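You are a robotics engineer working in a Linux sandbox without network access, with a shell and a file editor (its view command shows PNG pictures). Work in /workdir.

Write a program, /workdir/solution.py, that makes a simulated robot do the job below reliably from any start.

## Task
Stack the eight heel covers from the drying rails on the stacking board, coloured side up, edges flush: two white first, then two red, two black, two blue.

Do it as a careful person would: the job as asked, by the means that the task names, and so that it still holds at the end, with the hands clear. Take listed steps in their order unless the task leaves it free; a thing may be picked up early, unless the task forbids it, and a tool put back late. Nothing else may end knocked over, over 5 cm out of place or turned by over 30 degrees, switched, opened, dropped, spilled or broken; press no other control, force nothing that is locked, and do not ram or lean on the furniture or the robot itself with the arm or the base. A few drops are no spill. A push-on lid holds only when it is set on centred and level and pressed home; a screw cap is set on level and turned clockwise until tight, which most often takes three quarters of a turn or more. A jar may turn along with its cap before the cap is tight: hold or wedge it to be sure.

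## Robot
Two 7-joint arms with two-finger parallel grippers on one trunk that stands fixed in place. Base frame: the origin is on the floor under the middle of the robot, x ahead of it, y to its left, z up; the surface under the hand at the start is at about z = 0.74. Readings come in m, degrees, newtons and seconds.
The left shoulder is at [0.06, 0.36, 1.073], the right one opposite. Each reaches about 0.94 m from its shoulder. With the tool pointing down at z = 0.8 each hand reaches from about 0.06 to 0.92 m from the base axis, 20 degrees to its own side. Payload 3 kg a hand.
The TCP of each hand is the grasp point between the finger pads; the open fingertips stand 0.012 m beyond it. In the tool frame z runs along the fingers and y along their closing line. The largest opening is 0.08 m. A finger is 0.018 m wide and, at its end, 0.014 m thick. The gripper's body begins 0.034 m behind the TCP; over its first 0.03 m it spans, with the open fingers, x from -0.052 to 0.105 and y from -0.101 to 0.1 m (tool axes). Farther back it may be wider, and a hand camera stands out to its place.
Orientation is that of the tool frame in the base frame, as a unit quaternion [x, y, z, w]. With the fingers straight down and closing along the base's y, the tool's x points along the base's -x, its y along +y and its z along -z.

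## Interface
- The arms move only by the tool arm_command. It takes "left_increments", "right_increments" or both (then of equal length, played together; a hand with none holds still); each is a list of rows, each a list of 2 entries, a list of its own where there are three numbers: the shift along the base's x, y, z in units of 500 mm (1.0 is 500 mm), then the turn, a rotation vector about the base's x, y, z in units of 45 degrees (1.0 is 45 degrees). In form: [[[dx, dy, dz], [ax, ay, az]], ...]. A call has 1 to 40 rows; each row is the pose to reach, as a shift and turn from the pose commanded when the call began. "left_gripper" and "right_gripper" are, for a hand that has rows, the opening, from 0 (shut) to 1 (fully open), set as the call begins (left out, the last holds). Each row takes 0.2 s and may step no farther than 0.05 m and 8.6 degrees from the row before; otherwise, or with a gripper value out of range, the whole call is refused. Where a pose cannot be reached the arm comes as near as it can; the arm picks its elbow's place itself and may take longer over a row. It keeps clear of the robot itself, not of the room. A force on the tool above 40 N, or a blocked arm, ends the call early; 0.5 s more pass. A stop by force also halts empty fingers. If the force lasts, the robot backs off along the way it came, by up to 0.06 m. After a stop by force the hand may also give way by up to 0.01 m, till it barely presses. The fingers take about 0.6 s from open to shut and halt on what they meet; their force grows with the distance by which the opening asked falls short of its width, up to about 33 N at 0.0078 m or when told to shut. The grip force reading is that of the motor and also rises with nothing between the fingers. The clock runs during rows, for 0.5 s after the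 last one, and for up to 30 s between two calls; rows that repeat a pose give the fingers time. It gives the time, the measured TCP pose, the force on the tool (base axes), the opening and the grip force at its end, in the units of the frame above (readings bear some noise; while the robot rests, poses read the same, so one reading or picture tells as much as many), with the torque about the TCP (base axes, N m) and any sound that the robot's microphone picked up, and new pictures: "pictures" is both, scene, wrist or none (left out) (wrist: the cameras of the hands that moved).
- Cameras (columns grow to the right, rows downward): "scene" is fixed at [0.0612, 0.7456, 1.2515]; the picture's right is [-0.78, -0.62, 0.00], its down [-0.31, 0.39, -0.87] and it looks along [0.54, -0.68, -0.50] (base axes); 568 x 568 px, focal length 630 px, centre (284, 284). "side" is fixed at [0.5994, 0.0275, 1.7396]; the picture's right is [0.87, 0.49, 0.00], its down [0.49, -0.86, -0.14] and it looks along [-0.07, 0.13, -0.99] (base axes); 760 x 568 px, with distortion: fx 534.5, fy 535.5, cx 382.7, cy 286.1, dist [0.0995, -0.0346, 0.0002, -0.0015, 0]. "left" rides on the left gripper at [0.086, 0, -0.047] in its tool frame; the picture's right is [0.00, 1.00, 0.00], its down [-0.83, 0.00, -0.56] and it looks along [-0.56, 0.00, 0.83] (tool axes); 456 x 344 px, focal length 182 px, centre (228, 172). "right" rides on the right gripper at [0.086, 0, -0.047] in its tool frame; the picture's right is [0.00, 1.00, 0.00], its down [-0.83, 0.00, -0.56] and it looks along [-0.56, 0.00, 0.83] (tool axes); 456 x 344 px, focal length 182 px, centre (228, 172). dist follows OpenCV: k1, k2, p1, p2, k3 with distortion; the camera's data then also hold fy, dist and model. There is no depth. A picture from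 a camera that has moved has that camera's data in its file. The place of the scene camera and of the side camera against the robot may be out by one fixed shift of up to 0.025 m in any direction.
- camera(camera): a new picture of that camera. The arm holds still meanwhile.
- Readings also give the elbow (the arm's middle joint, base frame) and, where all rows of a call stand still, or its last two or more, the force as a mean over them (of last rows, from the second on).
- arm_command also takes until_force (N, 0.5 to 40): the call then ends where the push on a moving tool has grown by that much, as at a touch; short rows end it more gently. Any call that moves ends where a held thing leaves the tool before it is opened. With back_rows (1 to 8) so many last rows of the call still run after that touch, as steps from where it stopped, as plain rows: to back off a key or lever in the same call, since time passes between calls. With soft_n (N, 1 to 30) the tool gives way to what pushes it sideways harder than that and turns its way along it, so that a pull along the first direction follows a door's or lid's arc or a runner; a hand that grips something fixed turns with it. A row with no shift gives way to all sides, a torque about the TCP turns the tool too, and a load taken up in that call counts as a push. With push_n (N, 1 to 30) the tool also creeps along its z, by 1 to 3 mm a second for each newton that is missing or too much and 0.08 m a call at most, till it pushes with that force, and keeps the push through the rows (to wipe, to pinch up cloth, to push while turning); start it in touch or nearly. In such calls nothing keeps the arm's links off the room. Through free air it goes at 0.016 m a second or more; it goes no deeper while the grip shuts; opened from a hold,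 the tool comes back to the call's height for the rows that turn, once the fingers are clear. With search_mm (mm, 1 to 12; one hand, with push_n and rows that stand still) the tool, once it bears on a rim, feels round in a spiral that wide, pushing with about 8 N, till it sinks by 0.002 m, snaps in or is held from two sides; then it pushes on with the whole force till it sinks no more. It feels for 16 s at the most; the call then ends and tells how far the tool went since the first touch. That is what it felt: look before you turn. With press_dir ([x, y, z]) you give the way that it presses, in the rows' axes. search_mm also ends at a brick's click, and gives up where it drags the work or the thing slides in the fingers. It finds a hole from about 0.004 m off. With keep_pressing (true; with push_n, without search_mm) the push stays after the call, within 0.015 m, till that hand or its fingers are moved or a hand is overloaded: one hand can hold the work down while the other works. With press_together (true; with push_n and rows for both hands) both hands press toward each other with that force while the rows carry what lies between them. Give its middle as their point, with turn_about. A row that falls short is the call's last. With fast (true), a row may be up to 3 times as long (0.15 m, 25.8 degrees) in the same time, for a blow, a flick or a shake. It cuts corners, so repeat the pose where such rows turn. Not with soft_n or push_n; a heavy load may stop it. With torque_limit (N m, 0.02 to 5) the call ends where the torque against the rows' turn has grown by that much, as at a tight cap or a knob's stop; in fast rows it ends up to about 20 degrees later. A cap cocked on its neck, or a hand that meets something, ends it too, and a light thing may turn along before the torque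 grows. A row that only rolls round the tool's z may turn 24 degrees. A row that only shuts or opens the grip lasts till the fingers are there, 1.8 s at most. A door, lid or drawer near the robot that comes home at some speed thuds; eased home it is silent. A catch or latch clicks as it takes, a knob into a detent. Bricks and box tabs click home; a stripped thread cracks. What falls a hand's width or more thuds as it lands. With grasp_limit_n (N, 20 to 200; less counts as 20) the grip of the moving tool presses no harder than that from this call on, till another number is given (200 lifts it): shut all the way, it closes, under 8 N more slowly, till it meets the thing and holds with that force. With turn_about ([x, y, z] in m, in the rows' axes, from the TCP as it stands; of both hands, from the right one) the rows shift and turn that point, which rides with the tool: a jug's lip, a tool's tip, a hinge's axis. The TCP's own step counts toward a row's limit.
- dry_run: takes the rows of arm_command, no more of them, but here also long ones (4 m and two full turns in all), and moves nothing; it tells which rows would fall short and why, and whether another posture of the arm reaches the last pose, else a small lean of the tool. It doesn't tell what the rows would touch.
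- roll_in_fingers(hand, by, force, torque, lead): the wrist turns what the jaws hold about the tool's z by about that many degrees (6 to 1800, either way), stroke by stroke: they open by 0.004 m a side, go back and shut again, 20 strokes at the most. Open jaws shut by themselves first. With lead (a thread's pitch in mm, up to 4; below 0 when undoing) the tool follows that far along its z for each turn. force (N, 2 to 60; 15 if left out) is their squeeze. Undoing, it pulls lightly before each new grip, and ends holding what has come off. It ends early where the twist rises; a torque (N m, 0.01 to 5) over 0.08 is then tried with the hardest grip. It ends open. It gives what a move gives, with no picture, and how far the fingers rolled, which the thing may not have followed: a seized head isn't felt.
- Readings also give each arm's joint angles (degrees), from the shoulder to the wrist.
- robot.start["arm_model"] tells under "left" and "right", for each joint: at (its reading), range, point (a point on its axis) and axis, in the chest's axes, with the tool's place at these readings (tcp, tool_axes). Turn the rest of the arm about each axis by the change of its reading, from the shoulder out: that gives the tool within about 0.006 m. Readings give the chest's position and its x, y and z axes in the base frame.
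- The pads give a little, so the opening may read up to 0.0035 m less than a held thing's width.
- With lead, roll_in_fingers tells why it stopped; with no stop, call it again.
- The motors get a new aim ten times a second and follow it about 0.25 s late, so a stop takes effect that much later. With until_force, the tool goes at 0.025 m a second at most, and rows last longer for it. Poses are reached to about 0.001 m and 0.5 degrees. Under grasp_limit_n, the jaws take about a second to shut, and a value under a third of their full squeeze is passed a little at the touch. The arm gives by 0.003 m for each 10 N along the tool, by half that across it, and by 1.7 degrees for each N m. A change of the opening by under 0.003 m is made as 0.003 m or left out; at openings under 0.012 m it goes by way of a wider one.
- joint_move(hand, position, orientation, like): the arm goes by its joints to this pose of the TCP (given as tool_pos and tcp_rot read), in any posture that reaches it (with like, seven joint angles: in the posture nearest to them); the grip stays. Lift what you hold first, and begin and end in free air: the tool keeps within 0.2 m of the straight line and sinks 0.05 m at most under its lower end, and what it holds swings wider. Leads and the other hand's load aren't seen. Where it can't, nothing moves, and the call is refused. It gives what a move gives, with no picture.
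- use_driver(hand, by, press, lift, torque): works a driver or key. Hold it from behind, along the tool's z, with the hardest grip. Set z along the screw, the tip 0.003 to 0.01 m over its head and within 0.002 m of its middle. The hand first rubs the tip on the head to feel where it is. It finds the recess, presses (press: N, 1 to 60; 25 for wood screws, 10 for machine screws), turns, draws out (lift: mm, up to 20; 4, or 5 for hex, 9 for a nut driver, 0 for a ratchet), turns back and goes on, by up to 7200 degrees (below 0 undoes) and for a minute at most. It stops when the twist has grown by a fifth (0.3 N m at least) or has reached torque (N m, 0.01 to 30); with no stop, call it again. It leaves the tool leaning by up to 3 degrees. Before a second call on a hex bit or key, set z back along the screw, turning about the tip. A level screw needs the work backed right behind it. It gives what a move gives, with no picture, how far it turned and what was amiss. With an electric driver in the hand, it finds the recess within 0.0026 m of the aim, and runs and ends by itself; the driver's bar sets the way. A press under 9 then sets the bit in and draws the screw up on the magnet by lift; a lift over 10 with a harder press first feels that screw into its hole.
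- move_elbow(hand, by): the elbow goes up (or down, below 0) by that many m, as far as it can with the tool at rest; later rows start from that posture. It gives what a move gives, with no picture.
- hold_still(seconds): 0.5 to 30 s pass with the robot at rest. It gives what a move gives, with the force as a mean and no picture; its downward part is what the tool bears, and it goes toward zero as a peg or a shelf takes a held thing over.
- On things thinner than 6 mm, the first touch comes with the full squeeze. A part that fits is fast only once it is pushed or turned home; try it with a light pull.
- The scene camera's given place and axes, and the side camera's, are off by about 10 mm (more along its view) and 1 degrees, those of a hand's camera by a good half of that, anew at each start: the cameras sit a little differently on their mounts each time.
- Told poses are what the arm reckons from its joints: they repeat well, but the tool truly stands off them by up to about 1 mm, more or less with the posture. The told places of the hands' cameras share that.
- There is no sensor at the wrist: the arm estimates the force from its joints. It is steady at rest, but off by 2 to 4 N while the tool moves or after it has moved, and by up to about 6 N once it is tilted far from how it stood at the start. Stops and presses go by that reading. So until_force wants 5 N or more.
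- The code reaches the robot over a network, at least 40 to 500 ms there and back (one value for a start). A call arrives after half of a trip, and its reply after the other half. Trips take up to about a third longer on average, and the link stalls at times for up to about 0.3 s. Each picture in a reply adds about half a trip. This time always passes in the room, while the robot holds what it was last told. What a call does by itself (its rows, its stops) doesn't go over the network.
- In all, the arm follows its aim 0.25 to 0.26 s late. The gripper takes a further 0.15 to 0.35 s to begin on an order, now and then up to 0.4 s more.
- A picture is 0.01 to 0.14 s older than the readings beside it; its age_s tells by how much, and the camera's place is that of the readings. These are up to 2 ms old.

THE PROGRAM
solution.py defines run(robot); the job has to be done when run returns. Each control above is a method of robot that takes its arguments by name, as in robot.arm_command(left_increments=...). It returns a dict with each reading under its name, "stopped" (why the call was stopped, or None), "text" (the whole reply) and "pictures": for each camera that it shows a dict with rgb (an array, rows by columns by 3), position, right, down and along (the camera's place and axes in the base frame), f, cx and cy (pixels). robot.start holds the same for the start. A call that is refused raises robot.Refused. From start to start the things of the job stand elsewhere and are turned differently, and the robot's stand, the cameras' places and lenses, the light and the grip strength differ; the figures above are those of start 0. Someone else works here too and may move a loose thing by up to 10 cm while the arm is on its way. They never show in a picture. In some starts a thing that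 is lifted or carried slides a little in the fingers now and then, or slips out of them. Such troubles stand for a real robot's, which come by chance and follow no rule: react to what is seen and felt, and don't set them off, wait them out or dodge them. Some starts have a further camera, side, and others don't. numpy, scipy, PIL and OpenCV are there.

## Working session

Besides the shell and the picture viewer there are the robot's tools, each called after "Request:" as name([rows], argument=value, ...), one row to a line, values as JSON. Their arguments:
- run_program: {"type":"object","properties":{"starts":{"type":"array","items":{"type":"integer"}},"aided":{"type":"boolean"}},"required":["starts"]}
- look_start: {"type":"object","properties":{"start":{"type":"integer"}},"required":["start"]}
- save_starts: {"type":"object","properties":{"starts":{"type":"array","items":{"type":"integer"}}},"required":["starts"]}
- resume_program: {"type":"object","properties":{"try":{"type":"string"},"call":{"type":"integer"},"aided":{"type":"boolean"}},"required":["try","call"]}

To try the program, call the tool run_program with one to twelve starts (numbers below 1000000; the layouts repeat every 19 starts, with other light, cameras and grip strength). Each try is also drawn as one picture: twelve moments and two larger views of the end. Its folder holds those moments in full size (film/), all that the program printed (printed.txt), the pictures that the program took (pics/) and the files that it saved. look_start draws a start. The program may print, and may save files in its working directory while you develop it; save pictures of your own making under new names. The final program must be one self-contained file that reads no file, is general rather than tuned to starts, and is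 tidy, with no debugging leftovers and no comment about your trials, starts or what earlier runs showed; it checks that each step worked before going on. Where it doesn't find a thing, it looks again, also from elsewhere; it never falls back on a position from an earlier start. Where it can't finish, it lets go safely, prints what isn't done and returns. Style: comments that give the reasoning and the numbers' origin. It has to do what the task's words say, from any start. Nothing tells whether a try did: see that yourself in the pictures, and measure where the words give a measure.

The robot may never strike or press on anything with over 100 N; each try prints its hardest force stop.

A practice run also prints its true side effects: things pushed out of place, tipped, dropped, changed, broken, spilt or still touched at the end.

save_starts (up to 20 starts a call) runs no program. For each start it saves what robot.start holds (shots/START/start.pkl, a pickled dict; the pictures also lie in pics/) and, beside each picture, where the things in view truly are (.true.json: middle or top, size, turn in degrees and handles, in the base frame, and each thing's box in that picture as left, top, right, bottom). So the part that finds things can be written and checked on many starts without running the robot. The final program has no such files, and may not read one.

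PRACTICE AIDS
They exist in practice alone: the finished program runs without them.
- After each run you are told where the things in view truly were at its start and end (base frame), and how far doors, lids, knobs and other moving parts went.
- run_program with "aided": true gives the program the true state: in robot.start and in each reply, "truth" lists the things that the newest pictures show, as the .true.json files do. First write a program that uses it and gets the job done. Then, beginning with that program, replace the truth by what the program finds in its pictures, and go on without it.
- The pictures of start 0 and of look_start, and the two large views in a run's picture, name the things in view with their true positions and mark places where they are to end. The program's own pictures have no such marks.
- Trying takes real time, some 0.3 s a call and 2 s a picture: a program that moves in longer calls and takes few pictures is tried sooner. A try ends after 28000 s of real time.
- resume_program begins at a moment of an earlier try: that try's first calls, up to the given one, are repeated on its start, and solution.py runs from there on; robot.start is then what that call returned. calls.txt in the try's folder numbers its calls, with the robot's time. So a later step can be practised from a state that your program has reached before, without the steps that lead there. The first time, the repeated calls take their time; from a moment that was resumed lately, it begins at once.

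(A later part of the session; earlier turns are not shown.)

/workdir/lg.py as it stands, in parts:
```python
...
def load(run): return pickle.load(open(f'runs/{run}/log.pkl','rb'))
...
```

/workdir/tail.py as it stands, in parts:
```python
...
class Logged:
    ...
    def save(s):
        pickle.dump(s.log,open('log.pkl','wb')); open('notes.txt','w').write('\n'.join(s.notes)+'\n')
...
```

View /workdir/runs/028_start95001/film.png

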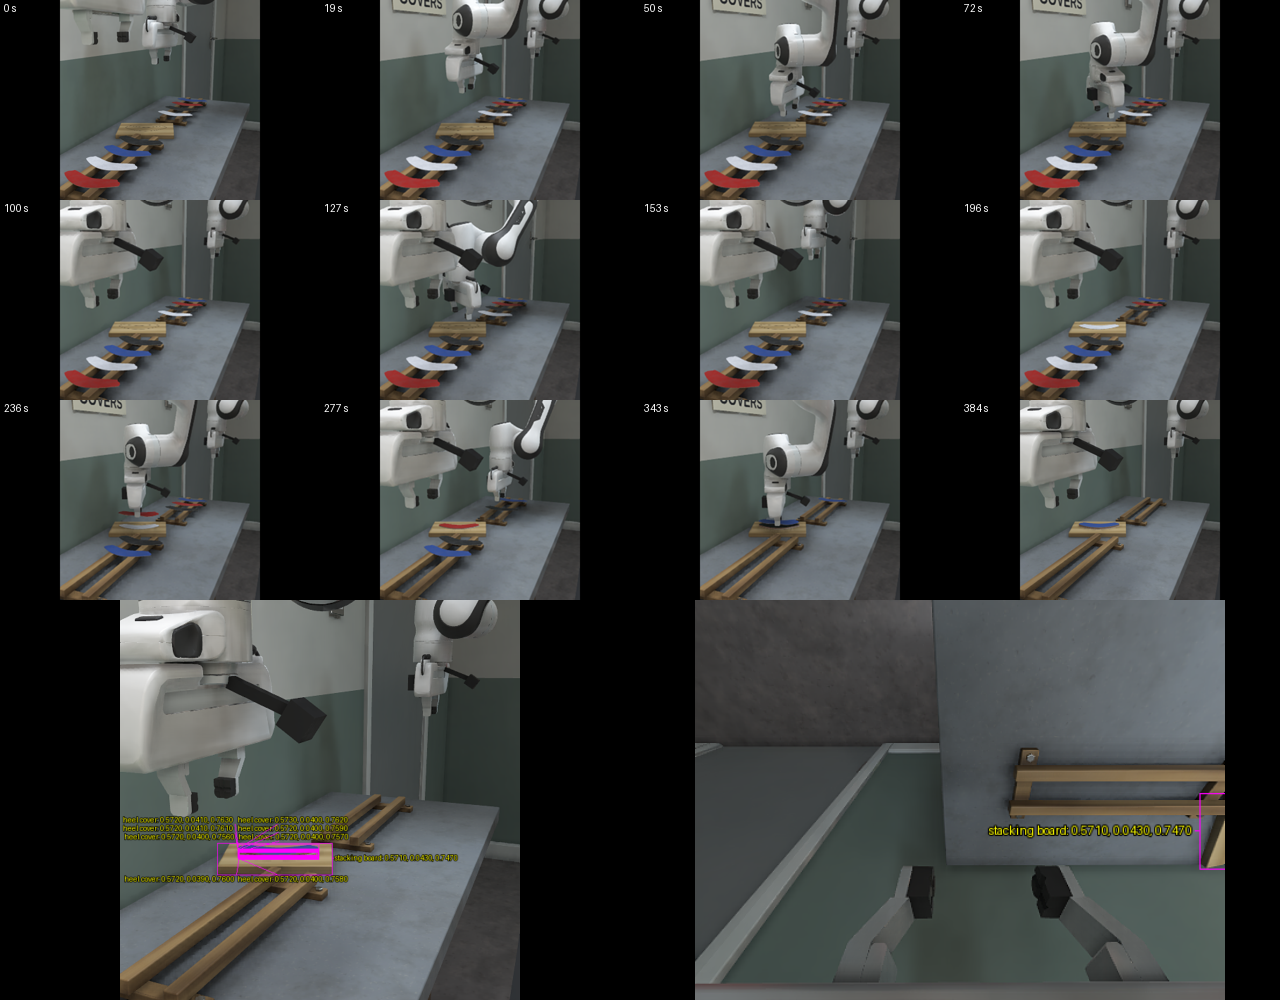

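```bash
cd /workdir && python - <<'EOF'
import glob,json,os,numpy as np
from PIL import Image,ImageDraw
for s in ('95006','95010','95012','95000'):
    out=[]
    for f in sorted(glob.glob(f'runs/028_start{s}/pics/*.json'))[4:]:
        if f.endswith('true.json'): continue
        j=json.load(open(f)); p=j['position']; n=os.path.basename(f)
        out.append(f"{n[:3]}{n[4]}:{p[1]*100:.0f}/{(p[2]-0.047-0.755)*1000:.0f}")
    if s!='95000': print(s,len(out),' '.join(out[20:]))
    else: print(s,len(out))
ims=[]
for n in ('006','007','013','021'):
    im=Image.open(f'runs/028_start95001/pics/{n}_left.png').convert('RGB'); ImageDraw.Draw(im).text((3,3),n,fill=(255,255,0)); ims.append(im)
    print(n,np.round(json.load(open(f'runs/028_start95001/pics/{n}_left.json'))['position'],3))
M=Image.new('RGB',(456*4,344))
for i,im in enumerate(ims): M.paste(im,(456*i,0))
M.save('v.png')
EOF
```

```text
95006 88 055r:-5/70 059r:-6/59 060r:0/59 062r:7/59 063r:7/24 068r:7/55 071l:40/70 075l:40/60 081l:40/70 085l:41/60 086l:14/60 087l:7/60 089l:7/25 093l:7/56 095l:48/69 099l:48/59 105l:48/70 109l:48/60 110l:14/60 111l:7/60 112l:7/25 117l:7/57 120r:-21/70 124r:-21/59 130r:-20/70 133r:-21/59 134r:0/59 136r:7/59 137r:7/27 141r:7/58 143r:-13/70 147r:-13/60 152r:-13/69 156r:-14/59 157r:0/59 158r:7/59 159r:7/27 166r:-14/70 169r:-14/59 170r:0/58 171r:7/59 172r:7/28 177r:7/58 180l:25/70 183l:25/60 189l:25/70 193l:25/60 194l:14/59 195l:7/59 196l:7/29 200l:7/60 201l:33/70 205l:33/60 210l:33/70 214l:33/59 215l:14/60 216l:7/60 217l:7/30 221l:7/61 223r:-28/70 227r:-28/59 232r:-28/70 236r:-29/58 237r:-29/61 238r:0/60 239r:7/61 240r:7/32 244r:7/63
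95010 85 055r:-10/70 059r:-11/59 060r:7/60 062r:11/60 063r:11/24 068r:11/55 071l:35/70 075l:35/60 081l:35/70 085l:35/60 086l:7/61 088l:11/60 089l:11/24 093l:11/56 095l:43/69 099l:43/60 105l:43/69 109l:43/60 110l:7/60 111l:11/60 112l:11/25 117l:11/56 120r:-26/70 124r:-26/59 129r:-26/70 133r:-26/59 134r:7/60 140r:-26/70 143r:-26/59 144r:7/60 145r:11/59 146r:11/27 151r:11/58 153r:-18/70 156r:-18/60 162r:-18/70 165r:-18/60 166r:7/59 168r:11/59 169r:11/27 173r:11/58 176l:20/69 180l:20/60 185l:20/70 189l:20/60 190l:7/60 191l:11/60 192l:11/28 196l:11/60 198l:28/69 202l:28/60 207l:27/69 211l:27/60 212l:7/60 213l:11/60 214l:11/29 218l:11/60 220r:-33/69 224r:-33/59 229r:-33/70 233r:-34/59 234r:7/59 235r:11/59 236r:11/30 240r:11/63
95012 83 054r:-5/70 058r:-5/60 059r:9/60 061r:14/60 062r:14/24 067r:14/55 070l:40/69 074l:40/60 080l:40/69 084l:40/59 085l:9/60 087l:14/60 088l:14/24 092l:14/56 094l:48/70 098l:48/60 105l:48/70 109l:48/60 110l:9/60 111l:14/61 113l:14/26 117l:14/57 120r:-21/70 124r:-21/60 130r:-21/70 133r:-21/60 135r:9/60 136r:14/59 137r:14/27 141r:14/58 143r:-13/70 147r:-13/60 153r:-13/70 156r:-13/60 157r:9/60 158r:14/60 160r:14/29 164r:14/59 167l:25/71 171l:25/60 176l:25/70 178l:23/70 181l:23/60 182l:9/60 183l:14/61 184l:14/30 188l:14/60 191l:33/70 194l:33/60 199l:33/71 203l:33/60 204l:9/60 205l:14/60 206l:14/30 210l:14/61 213r:-28/70 216r:-28/59 221r:-28/70 225r:-29/60 226r:9/60 227r:14/60 228r:14/31 232r:14/62
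95000 83
006 [0.383 0.029 1.027]
007 [0.448 0.049 0.947]
013 [0.458 0.09  0.857]
021 [0.384 0.029 1.027]
```

View /workdir/v.png

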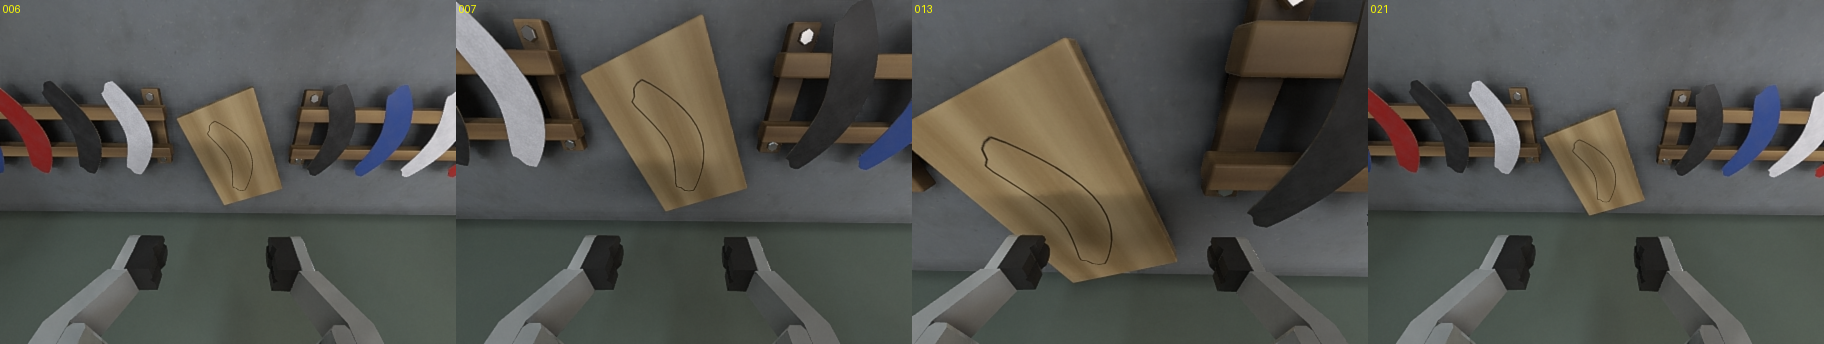

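```bash
cd /workdir && python - <<'EOF'
from PIL import Image,ImageDraw
L=[('95006','158_right'),('95006','159_right'),('95006','166_right'),('95012','171_left'),('95010','133_right'),('95010','134_right'),('95010','140_right'),('95012','176_left')]
M=Image.new('RGB',(456*4,344*2))
for i,(s,n) in enumerate(L):
    im=Image.open(f'runs/028_start{s}/pics/{n}.png').convert('RGB'); ImageDraw.Draw(im).text((3,3),s+' '+n,fill=(255,255,0)); M.paste(im,(456*(i%4),344*(i//4)))
M.save('v.png')
EOF
```

```text
(no output)
```

View /workdir/v.png

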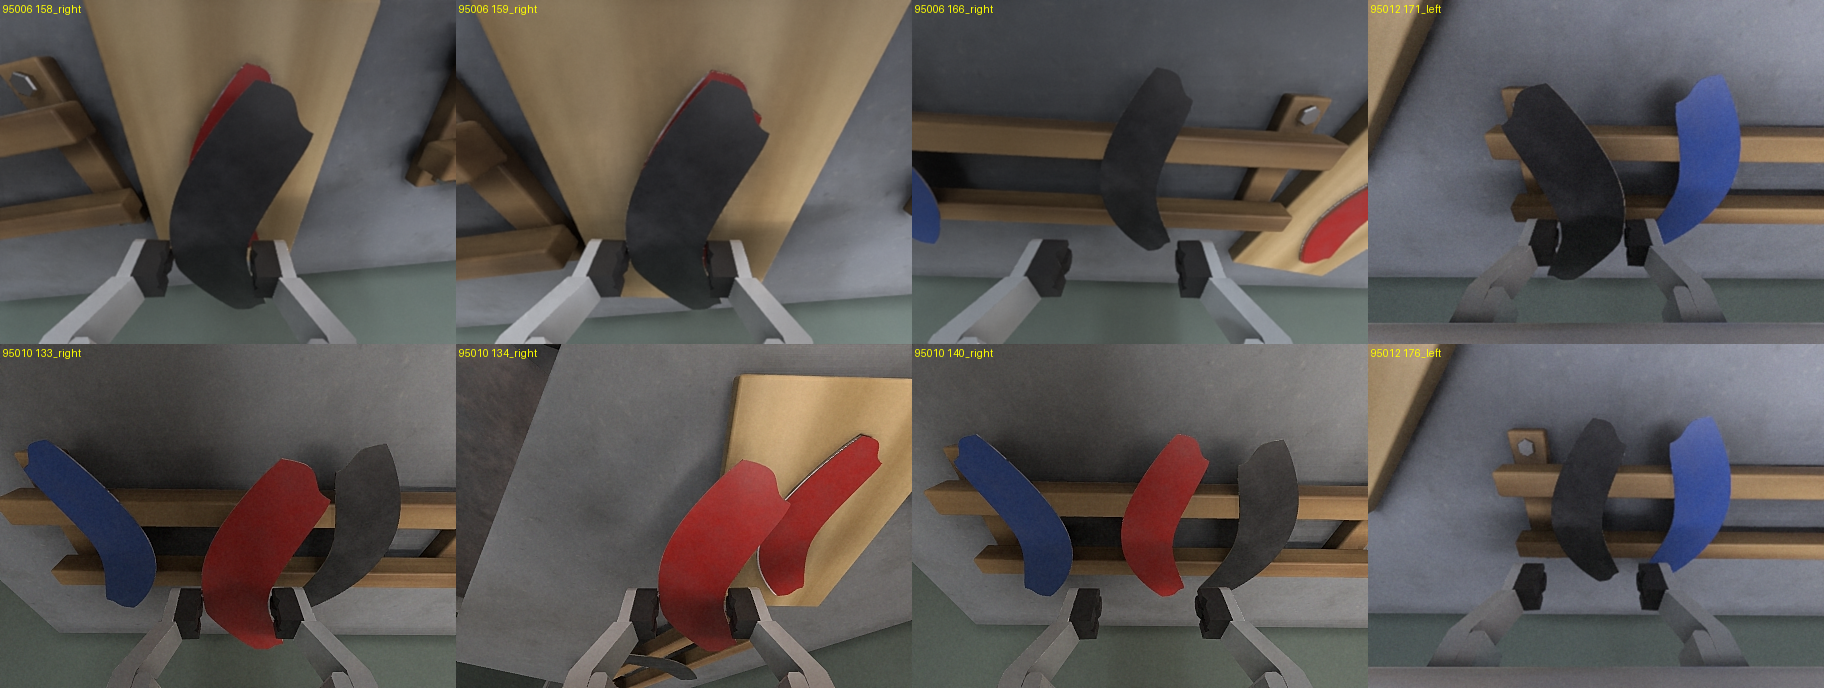

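```bash
cd /workdir && python - <<'EOF'
import numpy as np
from PIL import Image
a=np.array(Image.open('runs/028_start95010/pics/134_right.png').convert('RGB')).astype(float)
bench=np.median(a[40:200,120:190].reshape(-1,3),0); a/=bench/bench[1]
for n,(y,x) in dict(tip=(135,295),mid=(180,260),waist=(240,235)).items():
    r,g,b=a[y-5:y+5,x-5:x+5].reshape(-1,3).T; print(n,np.round([r.mean(),g.mean(),b.mean()]),'min (r-8)/g',((r-8)/g).min().round(2),'limit 1.5')
EOF
cmp main.py solution.py && ls -l solution.py
```

```text
tip [163.  75.  71.] min (r-8)/g 1.96 limit 1.5
mid [147.  42.  38.] min (r-8)/g 2.72 limit 1.5
waist [118.  37.  35.] min (r-8)/g 2.62 limit 1.5
-rw-r--r-- 1 agent agent 42039 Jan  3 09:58 solution.py
```

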